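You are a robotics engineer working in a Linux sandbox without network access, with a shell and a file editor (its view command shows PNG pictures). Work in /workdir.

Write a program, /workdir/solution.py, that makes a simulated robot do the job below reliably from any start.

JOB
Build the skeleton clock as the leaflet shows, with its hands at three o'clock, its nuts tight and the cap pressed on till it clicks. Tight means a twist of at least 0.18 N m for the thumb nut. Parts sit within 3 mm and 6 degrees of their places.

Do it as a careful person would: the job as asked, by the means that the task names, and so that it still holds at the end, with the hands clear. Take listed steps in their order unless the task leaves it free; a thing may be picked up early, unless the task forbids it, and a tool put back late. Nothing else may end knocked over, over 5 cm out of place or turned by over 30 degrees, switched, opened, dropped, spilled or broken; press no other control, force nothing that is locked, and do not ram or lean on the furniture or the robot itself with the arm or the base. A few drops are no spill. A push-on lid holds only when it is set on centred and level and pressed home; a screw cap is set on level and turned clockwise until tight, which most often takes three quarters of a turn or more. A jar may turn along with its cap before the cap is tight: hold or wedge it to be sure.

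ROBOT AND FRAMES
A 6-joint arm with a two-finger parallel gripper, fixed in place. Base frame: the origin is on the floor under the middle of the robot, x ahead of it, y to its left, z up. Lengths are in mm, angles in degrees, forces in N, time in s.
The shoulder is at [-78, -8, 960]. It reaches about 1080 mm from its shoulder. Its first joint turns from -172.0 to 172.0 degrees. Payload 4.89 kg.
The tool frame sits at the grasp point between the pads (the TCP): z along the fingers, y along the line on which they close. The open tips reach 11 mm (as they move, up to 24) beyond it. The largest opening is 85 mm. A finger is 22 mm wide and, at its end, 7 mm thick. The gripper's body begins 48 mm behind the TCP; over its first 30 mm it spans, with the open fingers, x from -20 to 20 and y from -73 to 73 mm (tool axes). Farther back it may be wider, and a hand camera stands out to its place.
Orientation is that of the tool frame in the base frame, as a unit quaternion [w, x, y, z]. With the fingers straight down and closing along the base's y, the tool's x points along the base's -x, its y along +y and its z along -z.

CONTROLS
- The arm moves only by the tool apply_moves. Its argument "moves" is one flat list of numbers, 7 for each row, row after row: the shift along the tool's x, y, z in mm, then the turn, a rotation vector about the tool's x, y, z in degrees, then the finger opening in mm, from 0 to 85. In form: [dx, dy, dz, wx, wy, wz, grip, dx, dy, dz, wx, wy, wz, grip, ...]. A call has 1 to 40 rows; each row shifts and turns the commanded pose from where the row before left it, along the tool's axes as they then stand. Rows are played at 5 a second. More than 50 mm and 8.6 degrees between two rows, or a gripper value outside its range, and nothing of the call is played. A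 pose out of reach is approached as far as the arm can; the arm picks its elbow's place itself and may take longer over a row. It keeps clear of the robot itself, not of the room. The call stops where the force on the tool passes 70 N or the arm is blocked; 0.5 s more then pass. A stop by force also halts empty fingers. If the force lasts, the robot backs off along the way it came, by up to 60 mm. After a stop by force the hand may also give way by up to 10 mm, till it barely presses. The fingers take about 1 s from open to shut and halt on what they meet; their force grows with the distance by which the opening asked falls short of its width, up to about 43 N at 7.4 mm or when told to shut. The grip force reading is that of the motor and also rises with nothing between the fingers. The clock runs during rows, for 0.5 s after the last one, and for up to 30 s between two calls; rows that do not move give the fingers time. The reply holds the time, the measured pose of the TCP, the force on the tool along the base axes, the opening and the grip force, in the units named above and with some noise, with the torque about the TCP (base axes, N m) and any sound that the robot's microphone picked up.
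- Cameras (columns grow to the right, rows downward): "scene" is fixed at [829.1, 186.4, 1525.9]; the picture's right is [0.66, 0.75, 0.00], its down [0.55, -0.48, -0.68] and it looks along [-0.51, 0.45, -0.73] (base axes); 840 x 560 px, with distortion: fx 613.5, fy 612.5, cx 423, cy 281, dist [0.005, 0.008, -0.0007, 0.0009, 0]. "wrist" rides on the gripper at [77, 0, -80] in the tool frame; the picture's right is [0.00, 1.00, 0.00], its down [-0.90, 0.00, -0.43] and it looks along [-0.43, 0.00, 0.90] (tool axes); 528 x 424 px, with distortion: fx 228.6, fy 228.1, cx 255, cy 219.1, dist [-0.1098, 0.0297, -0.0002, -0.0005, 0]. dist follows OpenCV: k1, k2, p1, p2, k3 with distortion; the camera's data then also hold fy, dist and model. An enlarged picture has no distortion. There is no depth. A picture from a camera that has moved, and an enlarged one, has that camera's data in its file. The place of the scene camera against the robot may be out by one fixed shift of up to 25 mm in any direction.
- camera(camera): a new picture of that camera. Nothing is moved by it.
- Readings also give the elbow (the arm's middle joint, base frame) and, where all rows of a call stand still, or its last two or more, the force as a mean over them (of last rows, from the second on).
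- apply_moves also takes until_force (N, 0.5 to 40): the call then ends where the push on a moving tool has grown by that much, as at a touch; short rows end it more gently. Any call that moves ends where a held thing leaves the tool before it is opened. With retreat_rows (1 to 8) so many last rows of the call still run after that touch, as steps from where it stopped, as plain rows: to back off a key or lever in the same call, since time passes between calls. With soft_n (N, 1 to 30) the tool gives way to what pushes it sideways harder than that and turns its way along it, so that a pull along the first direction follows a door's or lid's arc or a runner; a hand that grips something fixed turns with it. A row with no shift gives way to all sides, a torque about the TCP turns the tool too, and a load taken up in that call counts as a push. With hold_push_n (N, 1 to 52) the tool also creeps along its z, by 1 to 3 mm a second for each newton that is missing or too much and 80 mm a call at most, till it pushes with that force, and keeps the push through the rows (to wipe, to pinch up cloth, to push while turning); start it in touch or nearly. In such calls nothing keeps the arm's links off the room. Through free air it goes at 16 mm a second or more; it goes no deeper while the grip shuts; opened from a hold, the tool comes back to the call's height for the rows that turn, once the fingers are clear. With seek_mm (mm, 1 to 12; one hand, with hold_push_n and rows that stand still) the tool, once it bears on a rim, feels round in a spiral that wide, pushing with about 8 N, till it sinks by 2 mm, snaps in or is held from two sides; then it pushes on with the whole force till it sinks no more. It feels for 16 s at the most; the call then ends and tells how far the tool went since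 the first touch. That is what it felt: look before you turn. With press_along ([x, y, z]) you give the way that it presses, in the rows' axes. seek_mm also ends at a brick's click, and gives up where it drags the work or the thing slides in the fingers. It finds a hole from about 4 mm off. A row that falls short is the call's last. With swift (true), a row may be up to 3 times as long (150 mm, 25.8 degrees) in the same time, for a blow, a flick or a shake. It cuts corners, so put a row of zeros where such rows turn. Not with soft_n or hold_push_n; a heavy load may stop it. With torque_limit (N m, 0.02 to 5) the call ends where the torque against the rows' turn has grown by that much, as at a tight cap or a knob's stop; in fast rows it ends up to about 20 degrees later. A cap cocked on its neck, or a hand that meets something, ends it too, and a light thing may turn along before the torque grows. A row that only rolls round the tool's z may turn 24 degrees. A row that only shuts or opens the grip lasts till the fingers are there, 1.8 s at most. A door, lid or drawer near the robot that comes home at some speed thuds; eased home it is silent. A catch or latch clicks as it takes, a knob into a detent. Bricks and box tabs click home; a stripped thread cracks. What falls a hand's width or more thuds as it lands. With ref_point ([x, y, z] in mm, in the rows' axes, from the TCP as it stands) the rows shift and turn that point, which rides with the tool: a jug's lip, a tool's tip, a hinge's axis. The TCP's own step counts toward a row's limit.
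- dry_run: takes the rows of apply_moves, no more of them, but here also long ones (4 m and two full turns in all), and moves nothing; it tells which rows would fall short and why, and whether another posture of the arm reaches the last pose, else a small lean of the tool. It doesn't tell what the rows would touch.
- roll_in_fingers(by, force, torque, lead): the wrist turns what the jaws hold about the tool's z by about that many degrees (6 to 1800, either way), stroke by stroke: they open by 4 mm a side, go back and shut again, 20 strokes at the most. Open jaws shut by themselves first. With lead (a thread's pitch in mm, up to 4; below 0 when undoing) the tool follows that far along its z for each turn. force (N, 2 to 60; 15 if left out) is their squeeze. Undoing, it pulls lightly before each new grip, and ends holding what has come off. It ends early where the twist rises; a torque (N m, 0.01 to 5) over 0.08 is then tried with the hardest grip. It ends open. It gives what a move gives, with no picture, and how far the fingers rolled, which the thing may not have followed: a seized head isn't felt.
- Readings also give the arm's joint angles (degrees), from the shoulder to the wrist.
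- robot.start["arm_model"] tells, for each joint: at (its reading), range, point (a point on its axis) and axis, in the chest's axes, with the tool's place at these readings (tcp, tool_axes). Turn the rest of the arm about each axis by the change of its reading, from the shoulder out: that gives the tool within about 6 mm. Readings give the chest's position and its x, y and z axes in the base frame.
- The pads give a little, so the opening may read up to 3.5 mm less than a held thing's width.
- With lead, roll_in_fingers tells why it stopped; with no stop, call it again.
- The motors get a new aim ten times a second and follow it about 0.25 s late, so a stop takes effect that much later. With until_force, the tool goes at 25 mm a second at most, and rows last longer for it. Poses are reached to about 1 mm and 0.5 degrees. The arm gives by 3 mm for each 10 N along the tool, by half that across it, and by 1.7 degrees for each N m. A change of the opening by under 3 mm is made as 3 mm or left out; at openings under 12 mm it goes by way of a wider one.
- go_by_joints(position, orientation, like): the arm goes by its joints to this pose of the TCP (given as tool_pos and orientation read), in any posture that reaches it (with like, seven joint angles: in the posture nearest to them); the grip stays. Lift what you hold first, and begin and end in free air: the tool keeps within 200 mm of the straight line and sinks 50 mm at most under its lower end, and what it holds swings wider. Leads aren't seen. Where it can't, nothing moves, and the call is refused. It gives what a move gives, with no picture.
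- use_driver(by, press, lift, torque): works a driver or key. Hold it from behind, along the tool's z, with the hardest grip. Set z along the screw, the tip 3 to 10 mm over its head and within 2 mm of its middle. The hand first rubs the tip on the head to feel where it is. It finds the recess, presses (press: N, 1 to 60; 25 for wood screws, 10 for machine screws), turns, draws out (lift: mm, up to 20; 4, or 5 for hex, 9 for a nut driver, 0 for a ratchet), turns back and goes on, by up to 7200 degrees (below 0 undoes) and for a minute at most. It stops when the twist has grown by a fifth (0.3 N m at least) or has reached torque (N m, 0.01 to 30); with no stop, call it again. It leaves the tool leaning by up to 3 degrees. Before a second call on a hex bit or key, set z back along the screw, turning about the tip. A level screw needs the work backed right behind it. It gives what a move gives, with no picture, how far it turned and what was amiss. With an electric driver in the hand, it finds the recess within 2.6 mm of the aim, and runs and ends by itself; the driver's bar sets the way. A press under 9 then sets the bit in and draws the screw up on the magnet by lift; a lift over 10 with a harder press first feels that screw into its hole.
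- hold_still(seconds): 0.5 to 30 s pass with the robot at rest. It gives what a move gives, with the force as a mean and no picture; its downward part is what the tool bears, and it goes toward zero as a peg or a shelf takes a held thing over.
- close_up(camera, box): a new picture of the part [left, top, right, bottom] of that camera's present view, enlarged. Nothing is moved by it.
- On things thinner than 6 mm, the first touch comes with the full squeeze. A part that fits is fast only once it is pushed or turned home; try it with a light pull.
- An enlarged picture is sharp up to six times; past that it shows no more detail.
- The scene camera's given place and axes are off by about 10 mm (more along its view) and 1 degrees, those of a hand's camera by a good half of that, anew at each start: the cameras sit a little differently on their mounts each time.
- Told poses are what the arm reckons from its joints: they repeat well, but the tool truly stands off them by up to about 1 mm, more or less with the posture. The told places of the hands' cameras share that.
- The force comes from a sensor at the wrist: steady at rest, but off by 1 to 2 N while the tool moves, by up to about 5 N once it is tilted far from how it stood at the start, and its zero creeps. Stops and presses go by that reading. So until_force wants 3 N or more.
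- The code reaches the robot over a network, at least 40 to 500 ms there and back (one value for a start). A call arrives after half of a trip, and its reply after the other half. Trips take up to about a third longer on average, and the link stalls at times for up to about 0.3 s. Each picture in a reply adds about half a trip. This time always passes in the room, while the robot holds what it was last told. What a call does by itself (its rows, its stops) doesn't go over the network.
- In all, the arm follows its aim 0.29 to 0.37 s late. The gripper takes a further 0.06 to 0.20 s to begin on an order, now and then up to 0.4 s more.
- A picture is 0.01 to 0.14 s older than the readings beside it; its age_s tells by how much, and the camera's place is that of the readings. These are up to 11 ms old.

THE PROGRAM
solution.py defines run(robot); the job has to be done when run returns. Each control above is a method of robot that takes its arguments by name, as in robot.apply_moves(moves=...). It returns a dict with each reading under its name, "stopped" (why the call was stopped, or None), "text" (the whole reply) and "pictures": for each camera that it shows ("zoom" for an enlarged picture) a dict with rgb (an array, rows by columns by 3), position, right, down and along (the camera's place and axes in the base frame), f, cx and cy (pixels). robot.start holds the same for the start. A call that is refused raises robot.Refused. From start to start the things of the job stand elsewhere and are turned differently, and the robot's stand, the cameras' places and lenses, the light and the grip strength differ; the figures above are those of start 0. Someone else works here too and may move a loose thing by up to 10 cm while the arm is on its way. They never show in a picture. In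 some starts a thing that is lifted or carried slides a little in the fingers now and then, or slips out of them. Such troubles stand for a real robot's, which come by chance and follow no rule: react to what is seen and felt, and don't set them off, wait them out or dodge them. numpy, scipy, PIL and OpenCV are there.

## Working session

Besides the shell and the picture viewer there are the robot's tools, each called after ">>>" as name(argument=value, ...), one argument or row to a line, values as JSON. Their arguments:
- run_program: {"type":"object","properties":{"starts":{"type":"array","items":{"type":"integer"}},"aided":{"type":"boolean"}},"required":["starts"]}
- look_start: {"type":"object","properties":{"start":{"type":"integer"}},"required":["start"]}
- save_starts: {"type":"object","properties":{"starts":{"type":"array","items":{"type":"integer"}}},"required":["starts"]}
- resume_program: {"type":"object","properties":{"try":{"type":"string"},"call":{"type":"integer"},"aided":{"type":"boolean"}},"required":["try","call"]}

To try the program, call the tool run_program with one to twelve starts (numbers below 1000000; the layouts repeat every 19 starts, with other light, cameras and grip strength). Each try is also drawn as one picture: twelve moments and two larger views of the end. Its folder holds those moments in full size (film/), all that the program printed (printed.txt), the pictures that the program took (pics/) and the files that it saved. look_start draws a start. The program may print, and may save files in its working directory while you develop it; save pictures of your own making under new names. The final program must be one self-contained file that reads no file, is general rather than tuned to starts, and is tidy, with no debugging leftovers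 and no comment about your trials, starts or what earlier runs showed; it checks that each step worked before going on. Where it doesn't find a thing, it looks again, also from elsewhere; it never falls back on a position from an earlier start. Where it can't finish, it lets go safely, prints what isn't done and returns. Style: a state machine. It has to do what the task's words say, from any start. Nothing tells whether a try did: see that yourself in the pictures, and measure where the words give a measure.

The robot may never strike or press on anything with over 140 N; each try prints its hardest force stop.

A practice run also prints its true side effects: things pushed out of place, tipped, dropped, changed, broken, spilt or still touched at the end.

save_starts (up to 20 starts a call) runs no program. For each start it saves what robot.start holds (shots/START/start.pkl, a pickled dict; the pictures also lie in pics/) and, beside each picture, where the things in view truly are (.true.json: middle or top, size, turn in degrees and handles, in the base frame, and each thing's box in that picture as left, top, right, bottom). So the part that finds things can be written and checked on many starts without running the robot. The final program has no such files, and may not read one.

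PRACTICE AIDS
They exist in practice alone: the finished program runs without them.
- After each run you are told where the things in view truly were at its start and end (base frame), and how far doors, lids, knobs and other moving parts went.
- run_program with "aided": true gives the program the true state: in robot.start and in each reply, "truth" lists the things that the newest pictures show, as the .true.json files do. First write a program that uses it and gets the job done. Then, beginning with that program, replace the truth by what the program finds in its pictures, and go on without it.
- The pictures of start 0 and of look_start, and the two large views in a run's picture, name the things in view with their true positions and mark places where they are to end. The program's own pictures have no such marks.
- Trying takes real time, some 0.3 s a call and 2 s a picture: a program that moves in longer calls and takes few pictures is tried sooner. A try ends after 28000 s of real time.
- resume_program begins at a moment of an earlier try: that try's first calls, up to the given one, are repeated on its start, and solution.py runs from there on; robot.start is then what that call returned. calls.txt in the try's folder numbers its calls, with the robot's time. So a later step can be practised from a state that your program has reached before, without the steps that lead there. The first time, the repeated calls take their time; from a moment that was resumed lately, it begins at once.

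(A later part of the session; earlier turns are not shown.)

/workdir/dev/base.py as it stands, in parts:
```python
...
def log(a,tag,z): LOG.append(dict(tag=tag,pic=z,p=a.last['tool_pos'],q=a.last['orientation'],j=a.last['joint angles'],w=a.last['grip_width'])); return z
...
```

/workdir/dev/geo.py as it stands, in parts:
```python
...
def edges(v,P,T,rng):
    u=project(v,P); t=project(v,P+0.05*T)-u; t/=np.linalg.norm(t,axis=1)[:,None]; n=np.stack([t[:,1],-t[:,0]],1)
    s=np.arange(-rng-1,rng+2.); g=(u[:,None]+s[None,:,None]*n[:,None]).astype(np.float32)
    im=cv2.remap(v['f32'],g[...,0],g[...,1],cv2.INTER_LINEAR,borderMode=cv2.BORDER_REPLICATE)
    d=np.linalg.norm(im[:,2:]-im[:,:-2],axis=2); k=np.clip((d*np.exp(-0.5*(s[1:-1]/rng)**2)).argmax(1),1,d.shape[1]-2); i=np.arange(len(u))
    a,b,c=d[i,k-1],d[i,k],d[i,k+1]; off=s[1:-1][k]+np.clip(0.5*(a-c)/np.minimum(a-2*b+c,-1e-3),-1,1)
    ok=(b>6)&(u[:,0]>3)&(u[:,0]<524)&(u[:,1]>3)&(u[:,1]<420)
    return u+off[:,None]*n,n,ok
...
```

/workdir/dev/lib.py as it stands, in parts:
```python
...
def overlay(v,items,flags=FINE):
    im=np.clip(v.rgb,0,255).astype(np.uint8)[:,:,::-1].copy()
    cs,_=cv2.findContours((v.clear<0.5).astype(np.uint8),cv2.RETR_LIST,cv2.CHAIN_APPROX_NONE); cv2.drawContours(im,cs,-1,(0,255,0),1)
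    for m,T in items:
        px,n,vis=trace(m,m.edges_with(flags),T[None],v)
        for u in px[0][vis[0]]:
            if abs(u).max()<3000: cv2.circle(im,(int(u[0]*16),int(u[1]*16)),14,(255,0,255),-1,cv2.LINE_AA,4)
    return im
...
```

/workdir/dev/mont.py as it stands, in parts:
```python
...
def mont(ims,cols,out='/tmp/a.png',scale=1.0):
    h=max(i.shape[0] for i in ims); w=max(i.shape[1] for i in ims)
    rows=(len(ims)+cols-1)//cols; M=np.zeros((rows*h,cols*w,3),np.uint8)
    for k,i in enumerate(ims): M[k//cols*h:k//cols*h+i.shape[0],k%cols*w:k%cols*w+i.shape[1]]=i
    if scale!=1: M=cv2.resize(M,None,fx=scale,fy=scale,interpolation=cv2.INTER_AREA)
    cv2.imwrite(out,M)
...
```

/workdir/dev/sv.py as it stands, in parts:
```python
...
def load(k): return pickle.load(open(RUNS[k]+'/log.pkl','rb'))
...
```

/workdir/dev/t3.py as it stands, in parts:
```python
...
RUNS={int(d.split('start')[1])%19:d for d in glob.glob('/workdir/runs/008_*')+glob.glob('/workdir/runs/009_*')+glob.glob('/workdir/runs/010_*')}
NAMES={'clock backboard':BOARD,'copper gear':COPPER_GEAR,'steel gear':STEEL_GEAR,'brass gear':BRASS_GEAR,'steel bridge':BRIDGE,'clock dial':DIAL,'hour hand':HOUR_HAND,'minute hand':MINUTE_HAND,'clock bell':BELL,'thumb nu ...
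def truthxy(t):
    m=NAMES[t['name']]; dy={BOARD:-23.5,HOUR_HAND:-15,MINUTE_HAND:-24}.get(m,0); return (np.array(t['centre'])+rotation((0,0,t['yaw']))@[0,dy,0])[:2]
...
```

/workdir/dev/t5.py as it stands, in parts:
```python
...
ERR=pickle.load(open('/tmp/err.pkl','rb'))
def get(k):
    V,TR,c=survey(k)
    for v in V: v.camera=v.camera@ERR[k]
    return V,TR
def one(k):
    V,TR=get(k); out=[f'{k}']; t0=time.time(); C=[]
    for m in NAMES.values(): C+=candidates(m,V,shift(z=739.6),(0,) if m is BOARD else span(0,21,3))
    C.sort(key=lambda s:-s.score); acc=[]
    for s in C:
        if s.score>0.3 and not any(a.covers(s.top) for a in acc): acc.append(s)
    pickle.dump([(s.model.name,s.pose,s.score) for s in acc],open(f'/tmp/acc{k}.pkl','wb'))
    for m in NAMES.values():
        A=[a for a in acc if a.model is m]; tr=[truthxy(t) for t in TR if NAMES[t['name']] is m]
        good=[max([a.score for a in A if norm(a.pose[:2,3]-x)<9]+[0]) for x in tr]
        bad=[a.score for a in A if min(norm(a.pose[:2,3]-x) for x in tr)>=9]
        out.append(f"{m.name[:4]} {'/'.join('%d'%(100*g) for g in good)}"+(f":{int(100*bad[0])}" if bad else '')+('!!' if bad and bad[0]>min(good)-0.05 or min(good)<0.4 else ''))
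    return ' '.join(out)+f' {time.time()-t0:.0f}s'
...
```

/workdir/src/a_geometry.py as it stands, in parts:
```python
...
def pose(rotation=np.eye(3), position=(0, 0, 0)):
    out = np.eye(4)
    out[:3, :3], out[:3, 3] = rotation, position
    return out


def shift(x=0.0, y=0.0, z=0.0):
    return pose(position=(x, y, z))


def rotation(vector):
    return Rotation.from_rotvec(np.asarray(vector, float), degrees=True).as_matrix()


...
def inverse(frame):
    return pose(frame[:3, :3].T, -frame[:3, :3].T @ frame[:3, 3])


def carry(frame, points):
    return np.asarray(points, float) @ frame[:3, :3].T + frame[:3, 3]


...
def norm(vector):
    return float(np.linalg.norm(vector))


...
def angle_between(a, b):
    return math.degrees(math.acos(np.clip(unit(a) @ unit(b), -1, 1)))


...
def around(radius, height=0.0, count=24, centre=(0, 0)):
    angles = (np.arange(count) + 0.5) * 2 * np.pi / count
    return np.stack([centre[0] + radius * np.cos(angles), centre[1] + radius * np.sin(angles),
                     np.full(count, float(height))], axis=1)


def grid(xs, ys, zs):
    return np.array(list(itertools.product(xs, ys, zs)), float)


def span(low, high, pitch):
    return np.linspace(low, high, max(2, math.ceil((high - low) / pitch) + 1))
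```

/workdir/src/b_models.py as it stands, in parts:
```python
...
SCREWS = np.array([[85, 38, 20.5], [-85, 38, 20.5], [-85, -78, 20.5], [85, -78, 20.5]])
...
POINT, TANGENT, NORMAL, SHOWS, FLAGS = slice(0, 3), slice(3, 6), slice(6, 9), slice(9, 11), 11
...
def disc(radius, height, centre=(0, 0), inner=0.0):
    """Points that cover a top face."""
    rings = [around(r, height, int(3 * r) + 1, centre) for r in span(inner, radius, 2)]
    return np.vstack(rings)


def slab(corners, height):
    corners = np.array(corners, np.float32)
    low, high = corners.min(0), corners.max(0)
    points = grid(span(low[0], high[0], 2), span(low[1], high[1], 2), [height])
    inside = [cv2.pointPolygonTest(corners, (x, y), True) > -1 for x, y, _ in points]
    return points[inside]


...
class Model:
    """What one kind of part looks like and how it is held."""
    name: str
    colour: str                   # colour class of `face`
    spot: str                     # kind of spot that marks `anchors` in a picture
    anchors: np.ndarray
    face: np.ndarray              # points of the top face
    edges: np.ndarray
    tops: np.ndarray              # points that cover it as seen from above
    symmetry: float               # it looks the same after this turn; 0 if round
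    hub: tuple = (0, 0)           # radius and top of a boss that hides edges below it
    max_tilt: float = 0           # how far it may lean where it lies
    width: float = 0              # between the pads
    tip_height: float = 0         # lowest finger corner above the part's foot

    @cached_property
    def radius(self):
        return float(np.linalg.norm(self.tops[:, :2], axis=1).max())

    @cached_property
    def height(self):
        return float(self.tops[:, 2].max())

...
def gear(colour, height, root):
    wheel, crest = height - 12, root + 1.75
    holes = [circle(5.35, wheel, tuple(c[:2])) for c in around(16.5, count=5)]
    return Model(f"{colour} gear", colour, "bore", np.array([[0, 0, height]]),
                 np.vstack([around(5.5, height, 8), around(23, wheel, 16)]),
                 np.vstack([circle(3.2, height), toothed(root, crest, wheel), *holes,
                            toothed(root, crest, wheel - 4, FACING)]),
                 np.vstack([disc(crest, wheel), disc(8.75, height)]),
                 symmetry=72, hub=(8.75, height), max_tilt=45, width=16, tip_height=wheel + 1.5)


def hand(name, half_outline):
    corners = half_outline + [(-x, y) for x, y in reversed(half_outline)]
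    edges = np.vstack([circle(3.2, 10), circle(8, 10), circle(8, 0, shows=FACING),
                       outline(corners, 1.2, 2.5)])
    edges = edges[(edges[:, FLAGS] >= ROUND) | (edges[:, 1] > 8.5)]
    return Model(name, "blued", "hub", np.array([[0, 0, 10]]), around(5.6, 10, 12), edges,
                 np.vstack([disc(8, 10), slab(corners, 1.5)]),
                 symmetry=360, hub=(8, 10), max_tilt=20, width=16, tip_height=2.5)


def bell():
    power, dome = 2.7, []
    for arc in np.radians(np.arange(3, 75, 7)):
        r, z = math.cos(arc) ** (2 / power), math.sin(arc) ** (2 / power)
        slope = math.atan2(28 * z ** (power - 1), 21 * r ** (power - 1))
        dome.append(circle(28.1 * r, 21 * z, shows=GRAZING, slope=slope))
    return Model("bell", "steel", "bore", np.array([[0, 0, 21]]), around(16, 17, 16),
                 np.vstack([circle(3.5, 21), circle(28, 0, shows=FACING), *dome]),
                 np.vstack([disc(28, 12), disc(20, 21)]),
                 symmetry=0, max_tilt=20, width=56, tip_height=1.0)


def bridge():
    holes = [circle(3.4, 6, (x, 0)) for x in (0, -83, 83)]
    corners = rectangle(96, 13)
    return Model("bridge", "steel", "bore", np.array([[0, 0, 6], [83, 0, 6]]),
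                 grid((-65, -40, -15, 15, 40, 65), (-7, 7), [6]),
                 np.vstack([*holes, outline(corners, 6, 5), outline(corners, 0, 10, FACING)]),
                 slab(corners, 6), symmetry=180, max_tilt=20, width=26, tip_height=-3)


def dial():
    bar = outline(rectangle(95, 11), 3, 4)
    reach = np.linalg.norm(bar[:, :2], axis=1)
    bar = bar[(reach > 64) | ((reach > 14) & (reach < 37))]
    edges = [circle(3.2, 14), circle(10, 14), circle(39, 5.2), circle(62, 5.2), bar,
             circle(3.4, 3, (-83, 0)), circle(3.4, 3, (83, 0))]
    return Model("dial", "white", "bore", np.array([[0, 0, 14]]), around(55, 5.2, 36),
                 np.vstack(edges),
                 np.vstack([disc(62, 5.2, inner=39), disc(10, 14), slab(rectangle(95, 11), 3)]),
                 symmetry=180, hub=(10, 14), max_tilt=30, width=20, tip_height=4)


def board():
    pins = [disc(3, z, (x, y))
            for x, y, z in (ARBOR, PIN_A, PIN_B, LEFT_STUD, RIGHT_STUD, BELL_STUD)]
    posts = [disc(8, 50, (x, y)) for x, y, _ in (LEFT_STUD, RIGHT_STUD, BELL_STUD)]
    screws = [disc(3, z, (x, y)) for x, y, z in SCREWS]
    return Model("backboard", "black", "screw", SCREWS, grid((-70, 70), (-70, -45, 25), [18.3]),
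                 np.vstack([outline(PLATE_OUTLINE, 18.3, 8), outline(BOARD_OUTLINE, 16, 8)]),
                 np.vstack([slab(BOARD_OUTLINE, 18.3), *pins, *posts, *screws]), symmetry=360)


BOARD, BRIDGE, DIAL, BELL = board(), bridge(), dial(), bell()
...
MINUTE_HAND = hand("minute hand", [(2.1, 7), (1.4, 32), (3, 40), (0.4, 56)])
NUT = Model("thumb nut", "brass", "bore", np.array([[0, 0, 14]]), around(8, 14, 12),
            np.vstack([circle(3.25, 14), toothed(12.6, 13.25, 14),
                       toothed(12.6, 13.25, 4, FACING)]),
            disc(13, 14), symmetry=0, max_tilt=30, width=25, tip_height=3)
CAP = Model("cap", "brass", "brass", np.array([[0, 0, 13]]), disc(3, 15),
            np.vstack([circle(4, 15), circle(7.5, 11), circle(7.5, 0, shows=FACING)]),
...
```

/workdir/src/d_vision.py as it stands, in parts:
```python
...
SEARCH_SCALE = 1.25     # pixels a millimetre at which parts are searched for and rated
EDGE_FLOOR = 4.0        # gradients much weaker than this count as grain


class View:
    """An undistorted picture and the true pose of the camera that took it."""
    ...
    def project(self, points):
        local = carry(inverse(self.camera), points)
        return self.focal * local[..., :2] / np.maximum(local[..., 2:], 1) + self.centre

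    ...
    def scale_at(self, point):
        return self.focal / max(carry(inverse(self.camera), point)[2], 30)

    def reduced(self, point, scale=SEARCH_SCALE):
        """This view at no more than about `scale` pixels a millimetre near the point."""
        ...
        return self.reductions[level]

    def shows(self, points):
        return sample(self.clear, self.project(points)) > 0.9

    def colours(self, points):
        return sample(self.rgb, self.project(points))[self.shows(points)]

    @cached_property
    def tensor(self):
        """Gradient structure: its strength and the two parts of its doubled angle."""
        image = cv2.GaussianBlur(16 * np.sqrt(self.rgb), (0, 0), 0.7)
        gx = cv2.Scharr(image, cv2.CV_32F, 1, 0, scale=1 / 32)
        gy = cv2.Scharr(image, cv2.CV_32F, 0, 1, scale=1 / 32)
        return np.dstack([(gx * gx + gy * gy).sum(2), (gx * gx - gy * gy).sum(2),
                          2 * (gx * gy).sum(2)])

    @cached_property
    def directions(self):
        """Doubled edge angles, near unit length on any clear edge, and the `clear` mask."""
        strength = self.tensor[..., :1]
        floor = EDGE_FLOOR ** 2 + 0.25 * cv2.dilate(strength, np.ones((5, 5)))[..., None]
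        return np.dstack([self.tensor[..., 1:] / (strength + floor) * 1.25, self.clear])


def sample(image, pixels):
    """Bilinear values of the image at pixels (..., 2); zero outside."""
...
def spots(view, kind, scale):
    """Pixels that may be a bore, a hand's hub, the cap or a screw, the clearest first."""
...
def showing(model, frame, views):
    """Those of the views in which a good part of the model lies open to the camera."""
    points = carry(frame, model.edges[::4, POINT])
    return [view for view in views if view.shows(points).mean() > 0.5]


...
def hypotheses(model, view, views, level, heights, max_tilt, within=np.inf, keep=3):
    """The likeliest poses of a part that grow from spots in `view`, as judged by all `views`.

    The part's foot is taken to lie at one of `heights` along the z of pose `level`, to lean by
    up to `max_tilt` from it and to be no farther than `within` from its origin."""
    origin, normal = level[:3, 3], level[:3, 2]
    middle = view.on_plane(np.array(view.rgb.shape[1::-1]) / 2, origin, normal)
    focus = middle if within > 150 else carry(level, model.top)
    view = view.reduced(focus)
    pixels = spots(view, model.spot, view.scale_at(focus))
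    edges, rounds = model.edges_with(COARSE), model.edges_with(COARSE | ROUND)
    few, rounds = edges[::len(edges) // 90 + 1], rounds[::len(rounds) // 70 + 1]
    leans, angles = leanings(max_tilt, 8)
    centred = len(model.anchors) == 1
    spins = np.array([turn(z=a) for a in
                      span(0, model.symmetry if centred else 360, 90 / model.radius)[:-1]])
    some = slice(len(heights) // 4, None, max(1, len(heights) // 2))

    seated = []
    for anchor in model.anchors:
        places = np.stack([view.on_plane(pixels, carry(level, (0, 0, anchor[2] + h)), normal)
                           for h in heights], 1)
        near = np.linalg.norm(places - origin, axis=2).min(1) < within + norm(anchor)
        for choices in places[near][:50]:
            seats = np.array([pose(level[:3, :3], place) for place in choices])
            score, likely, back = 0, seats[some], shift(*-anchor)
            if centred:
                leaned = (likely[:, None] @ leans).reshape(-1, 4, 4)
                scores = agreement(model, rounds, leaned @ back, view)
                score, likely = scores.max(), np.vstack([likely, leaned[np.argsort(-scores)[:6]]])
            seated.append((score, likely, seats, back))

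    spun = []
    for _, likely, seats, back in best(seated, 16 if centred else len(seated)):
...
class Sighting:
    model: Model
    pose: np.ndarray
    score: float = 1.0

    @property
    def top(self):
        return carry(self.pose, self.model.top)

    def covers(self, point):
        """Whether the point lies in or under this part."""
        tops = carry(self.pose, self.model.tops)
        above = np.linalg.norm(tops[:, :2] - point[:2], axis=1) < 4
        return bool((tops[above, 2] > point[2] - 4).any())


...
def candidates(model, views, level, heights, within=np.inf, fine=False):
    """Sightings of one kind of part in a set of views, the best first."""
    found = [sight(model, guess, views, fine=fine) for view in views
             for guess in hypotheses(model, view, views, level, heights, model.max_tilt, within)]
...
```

```bash
cd /workdir; python3 - <<'E'
import re
p='src/b_models.py'; s=open(p).read()
s=s.replace('''    spot: str                     # kind of spot that marks `anchors` in a picture
    anchors: np.ndarray
''','''    anchors: list                 # (kind of spot in a picture, the point that it marks)
''')
s=s.replace('''    tip_height: float = 0         # lowest finger corner above the part's foot
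''','''    tip_height: float = 0         # of the finger tips above the part's foot
''')
s=s.replace('''    @cached_property
    def height(self):
        return float(self.tops[:, 2].max())

    @cached_property
    def top(self):
        return np.array([0, 0, self.anchors[0][2]])
''','''    @cached_property
    def top(self):
        return np.array([0.0, 0.0, self.anchors[0][1][2]])

    @cached_property
    def body(self):
        """Points that enclose it: its top faces and their shadow at its foot."""
        some = self.tops[::len(self.tops) // 400 + 1]
        return np.vstack([some, some * [1, 1, 0]])
''')
s=s.replace('''colour, "bore", np.array([[0, 0, height]]),''','''colour, [("bore", (0, 0, height))],''')
s=s.replace('''    return Model(name, "blued", "hub", np.array([[0, 0, 10]]), around(5.6, 10, 12), edges,
                 np.vstack([disc(8, 10), slab(corners, 1.5)]),''','''    return Model(name, "blued", [("bore", (0, 0, 10)), ("hub", (0, 0, 6))], around(5.6, 10, 12),
                 edges, np.vstack([disc(8, 10), slab(corners, 1.5)]),''')
s=s.replace('''"steel", "bore", np.array([[0, 0, 21]]),''','''"steel", [("bore", (0, 0, 21))],''')
s=s.replace('''"steel", "bore", np.array([[0, 0, 6], [83, 0, 6]]),''','''"steel", [("bore", (0, 0, 6)), ("bore", (83, 0, 6))],''')
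s=s.replace('''"white", "bore", np.array([[0, 0, 14]]),''','''"white", [("bore", (0, 0, 14))],''')
s=s.replace('''    return Model("backboard", "black", "screw", SCREWS, grid((-70, 70), (-70, -45, 25), [18.3]),
''','''    return Model("backboard", "black", [("screw", screw) for screw in SCREWS],
                 grid((-70, 70), (-70, -45, 25), [18.3]),
''')
s=s.replace('''"brass", "bore", np.array([[0, 0, 14]]),''','''"brass", [("bore", (0, 0, 14))],''')
s=s.replace('''"brass", "brass", np.array([[0, 0, 13]]),''','''"brass", [("brass", (0, 0, 11)), ("brass", (0, 0, 7))],''')
s=s.replace("width=25, tip_height=3)","width=25, tip_height=4.5)").replace("width=56, tip_height=1.0)","width=56, tip_height=0.2)")
open(p,'w').write(s)

p='src/d_vision.py'; s=open(p).read()
s=s.replace('''    """Those of the views in which a good part of the model lies open to the camera."""
    points = carry(frame, model.edges[::4, POINT])
    return [view for view in views if view.shows(points).mean() > 0.5]
''','''    """Those of the views that show a good part of the model, and not edge on."""
    points = carry(frame, model.edges[::4, POINT])
    return [view for view in views if view.shows(points).mean() > 0.5
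            and angle_between(view.camera[:3, 3] - frame[:3, 3], frame[:3, 2]) < 62]
''')
s=s.replace('''    pixels = spots(view, model.spot, view.scale_at(focus))
''','')
s=s.replace('''    centred = len(model.anchors) == 1
''','''    centred = all(norm(anchor[:2]) == 0 for _, anchor in model.anchors)
''')
s=s.replace('''    for anchor in model.anchors:
        places''','''    for kind, anchor in model.anchors:
        pixels = spots(view, kind, view.scale_at(focus))
        places''')
s=s.replace("score, likely, back = 0, seats[some], shift(*-anchor)","score, likely, back = 0, seats[some], inverse(shift(*anchor))")
s=s.replace('''    def covers(self, point):
        """Whether the point lies in or under this part."""
        tops = carry(self.pose, self.model.tops)
        above = np.linalg.norm(tops[:, :2] - point[:2], axis=1) < 4
        return bool((tops[above, 2] > point[2] - 4).any())
''','''    @property
    def middle(self):
        return carry(self.pose, self.model.top / 2)

    def covers(self, point):
        """Whether the point lies in or under this part."""
        tops = carry(self.pose, self.model.tops)
        above = np.linalg.norm(tops[:, :2] - point[:2], axis=1) < 4
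        return bool((tops[above, 2] > point[2] - 2.5).any())
''')
s+='''

def distinct(sightings, known):
    """The sure sightings that take up no room of a known thing or of a better sighting."""
    kept = []
    for sighting in sorted(sightings, key=lambda sighting: -sighting.score):
        if sighting.score > LEAST_SCORE and not any(
                other.covers(sighting.middle) for other in known + kept):
            kept.append(sighting)
    return kept


def screw_pixel(view, point, reach):
    """Where a screw head within `reach` of the point shows in the view, or None."""
    pitch, rim = 0.2, 23
    axis = np.arange(-rim - round(reach / pitch), rim + round(reach / pitch) + 1) * pitch
    if not view.shows(point + around(reach + 4, count=8)).all():
        return None
    patch = sample(view.rgb.min(2), view.project(point + grid(axis, axis, [0])))
    distance = np.hypot(*np.mgrid[-rim:rim + 1, -rim:rim + 1]) * pitch
    head = (distance > 1.5) & (distance < 2.7)
    dark = (distance < 1.1) | ((distance > 3.4) & (distance < 4.4))
    kernel = (head / head.sum() - dark / dark.sum()).astype(np.float32)
    response = cv2.filter2D(patch.reshape(len(axis), -1), -1, kernel)[rim:-rim, rim:-rim]
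    peak = np.array(np.unravel_index(response.argmax(), response.shape))
    if response.max() < 20 or peak.min() == 0 or peak.max() == len(response) - 1:
        return None
    lines = response[peak[0] - 1:peak[0] + 2, peak[1]], response[peak[0], peak[1] - 1:peak[1] + 2]
    finer = [0.5 * (a - c) / min(a - 2 * b + c, -1e-6) for a, b, c in lines]
    return view.project(point + [*(axis[peak + rim] + np.array(finer) * pitch), 0])


def screws_seen(view, frame, reach):
    """(screw, pixel) for each screw that shows near where the board's pose puts it."""
    found = [(screw, screw_pixel(view, carry(frame, screw), reach)) for screw in SCREWS]
    return [(screw, pixel) for screw, pixel in found if pixel is not None]


def looks_bare(points, views):
    """For each point, the share of the views showing it in which it has the table's grey."""
    shown, bare = np.zeros(len(points)), np.zeros(len(points))
    for view in views:
        view = view.reduced(points.mean(0), 0.7)
        light, shows = np.log(sample(view.rgb, view.project(points)) + 8), view.shows(points)
        shown += shows
        bare += shows & (np.ptp(light, axis=1) < 0.13)
    return bare / np.maximum(shown, 1)
'''
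s=s.replace('''EDGE_FLOOR = 4.0        # gradients much weaker than this count as grain
''','''EDGE_FLOOR = 4.0        # gradients much weaker than this count as grain
LEAST_SCORE = 0.35      # a part is not believed in below this agreement
''')
open(p,'w').write(s)

p='dev/t5.py'; s=open(p).read()
s=s.replace('''    C.sort(key=lambda s:-s.score); acc=[]
    for s in C:
        if s.score>0.3 and not any(a.covers(s.top) for a in acc): acc.append(s)
''','''    acc=distinct(C,[])
''')
s=s.replace('''    for v in V: v.camera=v.camera@ERR[k]
''','''    for v in V: v.camera=v.camera@ERR[k]
    b=[t for t in TR if NAMES[t['name']] is BOARD][0]; B=pose(rotation((0,0,b['yaw'])),[*truthxy(b),740])
    ring=carry(B,np.vstack([around(r,0,60,(0,20)) for r in (165,180)])); c=np.vstack([v.colours(ring) for v in V])+1
    ch=np.log(c/c[:,1:2]); g=np.median(ch,0)
    for r in (0.1,0.05): g=np.median(ch[abs(ch-g).max(1)<r],0)
    for v in V: v.rgb=(v.rgb*np.exp(-g)).astype(np.float32)
''')
open(p,'w').write(s)
E
ls /tmp/err.pkl /tmp/cal.pkl; cd dev; time python3 t5.py
```

```text
/tmp/cal.pkl
/tmp/err.pkl
0 back 61 copp 65 stee 73 bras 77 brid 75 dial 76 hour 78 minu 81 bell 70 thum 83/0/76!! cap 64:35 13s
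1 back 67:43 copp 68 stee 73 bras 0:75!! brid 67:35 dial 75 hour 81 minu 77 bell 75 thum 83/83/82 cap 69 13s
2 back 63:41 copp 68 stee 73 bras 71 brid 71 dial 79 hour 59 minu 74 bell 69 thum 85/74/79:50 cap 66 14s
3 back 73 copp 78 stee 79 bras 82 brid 75 dial 74 hour 70 minu 72:47 bell 59:41 thum 81/79/83 cap 66 13s
4 back 65:39 copp 69 stee 72 bras 81 brid 73:36 dial 81 hour 77 minu 68 bell 62 thum 80/85/82 cap 90 13s
5 back 61 copp 50 stee 83 bras 0!! brid 66 dial 74 hour 67 minu 71 bell 65 thum 79/86/85:36 cap 63:56 14s
6 back 65:41 copp 71 stee 66 bras 69 brid 76 dial 78 hour 75 minu 77 bell 72 thum 79/79/82 cap 65 13s
7 back 67:41 copp 79 stee 80 bras 73 brid 71 dial 79 hour 72 minu 74 bell 61 thum 83/78/81 cap 71 13s
8 back 63 copp 66 stee 68 bras 77 brid 72:36 dial 82 hour 78 minu 58 bell 71 thum 80/79/85 cap 68 13s
9 back 68:51 copp 64 stee 76 bras 78 brid 77 dial 83 hour 76 minu 83 bell 69 thum 78/83/82:40 cap 72 13s
10 back 65 copp 63 stee 83 bras 0:74!! brid 70:37 dial 75 hour 57 minu 77 bell 71 thum 85/83/83 cap 63:39 14s
11 back 65 copp 76 stee 73 bras 73 brid 62:35 dial 74 hour 69 minu 77:45 bell 63 thum 81/78/82 cap 63:35 13s
12 back 59:42 copp 70 stee 73 bras 71 brid 83:37 dial 79 hour 74 minu 79 bell 66 thum 83/81/81 cap 72 14s
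13 back 66:54 copp 60 stee 84 bras 80 brid 65 dial 80 hour 68 minu 72 bell 69 thum 78/68/76 cap 79 13s
14 back 65:35 copp 62 stee 64 bras 67 brid 77:39 dial 78 hour 78 minu 79 bell 71:36 thum 85/86/82 cap 68 13s
15 back 61 copp 67 stee 63 bras 71 brid 81 dial 81 hour 55:58!! minu 76 bell 69 thum 85/80/80 cap 68:36 13s
16 back 67 copp 66 stee 78 bras 67 brid 77 dial 82 hour 80 minu 81 bell 66:45 thum 84/85/85 cap 73 13s
17 back 70 copp 69 stee 77 bras 80 brid 74:35 dial 80 hour 80 minu 77 bell 70 thum 84/80/81 cap 61:43 12s
18 back 64:36 copp 58 stee 73 bras 71 brid 79:37 dial 73 hour 78 minu 75 bell 71 thum 84/83/79:45 cap 66 12s
real	2m10.917s
user	4m5.914s
sys	0m0.655s
```

```bash
cd /workdir/dev; cat > t8.py <<'E'
from t5 import *
from multiprocessing import Pool
M={m.name:m for m in NAMES.values()}; ims=[]
V,TR=get(5); t=[t for t in TR if t['name']=='brass gear'][0]; print(t)
T=pose(position=[*t['centre'][:2],740]); P=carry(T,BRASS_GEAR.top)
def crop(v,P,items=[]):
    u=v.project(P); K=3
    A=np.array([[K,0,150-K*u[0]],[0,K,150-K*u[1]]]); w=View(cv2.warpAffine(v.rgb,A,(300,300)),v.focal*K,v.centre*K+A[:,2],v.camera,np.ones((300,300),np.float32))
    return overlay(w,items,COARSE)
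for v in showing(BRASS_GEAR,T,V):
    ims.append(crop(v,P)); print(v.colours(carry(T,BRASS_GEAR.face)).round()[::3].tolist())
for n,T,s in pickle.load(open('/tmp/acc5.pkl','rb')): print(n,txt(T),round(s,2))
print([(txt(c.pose),c.score) for c in candidates(BRASS_GEAR,V,shift(z=739.6),span(0,21,3))[:3]])
V,TR=get(15)
for n,T,s in pickle.load(open('/tmp/acc15.pkl','rb')):
    if 'hand' in n: print(n,txt(T),s); ims.append(crop(min(showing(M[n],T,V),key=lambda v:norm(v.camera[:2,3]-T[:2,3])),T[:3,3],[(M[n],T)]))
mont(ims,4)
E
python3 t8.py
```

```text
{'name': 'brass gear', 'centre': [478.0, 267.0, 755.0], 'size': [53.0, 53.0, 30.0], 'yaw': -172.0, 'tilt': 0, 'foot_top_z': [740.0, 770.0]}
thumb nut [715.21  41.29 738.69] tilt 2.3 yaw -0.0 0.87
thumb nut [782.53 -37.5  736.79] tilt 1.6 yaw 0.0 0.85
steel gear [433.73 374.91 737.86] tilt 0.6 yaw 49.2 0.84
thumb nut [725.24 114.92 738.19] tilt 4.1 yaw -0.0 0.8
dial [1017.4   172.21  746.85] tilt 5.3 yaw 152.8 0.75
minute hand [505.47 397.43 739.48] tilt 1.5 yaw 16.5 0.72
hour hand [471.22 369.92 739.61] tilt 3.9 yaw 32.3 0.67
bridge [884.25  67.9  749.01] tilt 1.6 yaw -17.1 0.66
bell [412.1  552.53 738.38] tilt 0.3 yaw 0.0 0.66
cap [351.12 616.05 738.75] tilt 0.6 yaw -0.0 0.63
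backboard [695.98 341.19 738.67] tilt 0.3 yaw 137.1 0.61
cap [978.25 590.45 758.97] tilt 6.5 yaw -0.0 0.57
cap [347.72 611.35 761.14] tilt 11.8 yaw -0.6 0.53
copper gear [443.72 692.52 752.59] tilt 1.1 yaw 58.4 0.51
cap [826.99 516.22 738.86] tilt 12.9 yaw -0.0 0.41
thumb nut [803.93 543.61 759.45] tilt 25.6 yaw -2.3 0.37
thumb nut [470.83 289.11 761.68] tilt 7.0 yaw -0.1 0.37
[('[993.08 161.61 765.46] tilt 29.0 yaw 36.3', np.float64(0.25005974568111794)), ('[924.37 199.52 758.68] tilt 26.2 yaw 25.8', np.float64(0.18019654817670305)), ('[1013.5   172.27  753.1 ] tilt 22.7 yaw 43.4', np.float64(0.16642032570553267))]
minute hand [579.55 366.81 740.2 ] tilt 2.2 yaw -112.1 0.7659585157342115
hour hand [579.98 360.93 762.06] tilt 19.5 yaw -113.4 0.5818970128109581
hour hand [612.17 462.08 740.58] tilt 0.9 yaw -117.5 0.5537172477696537
```

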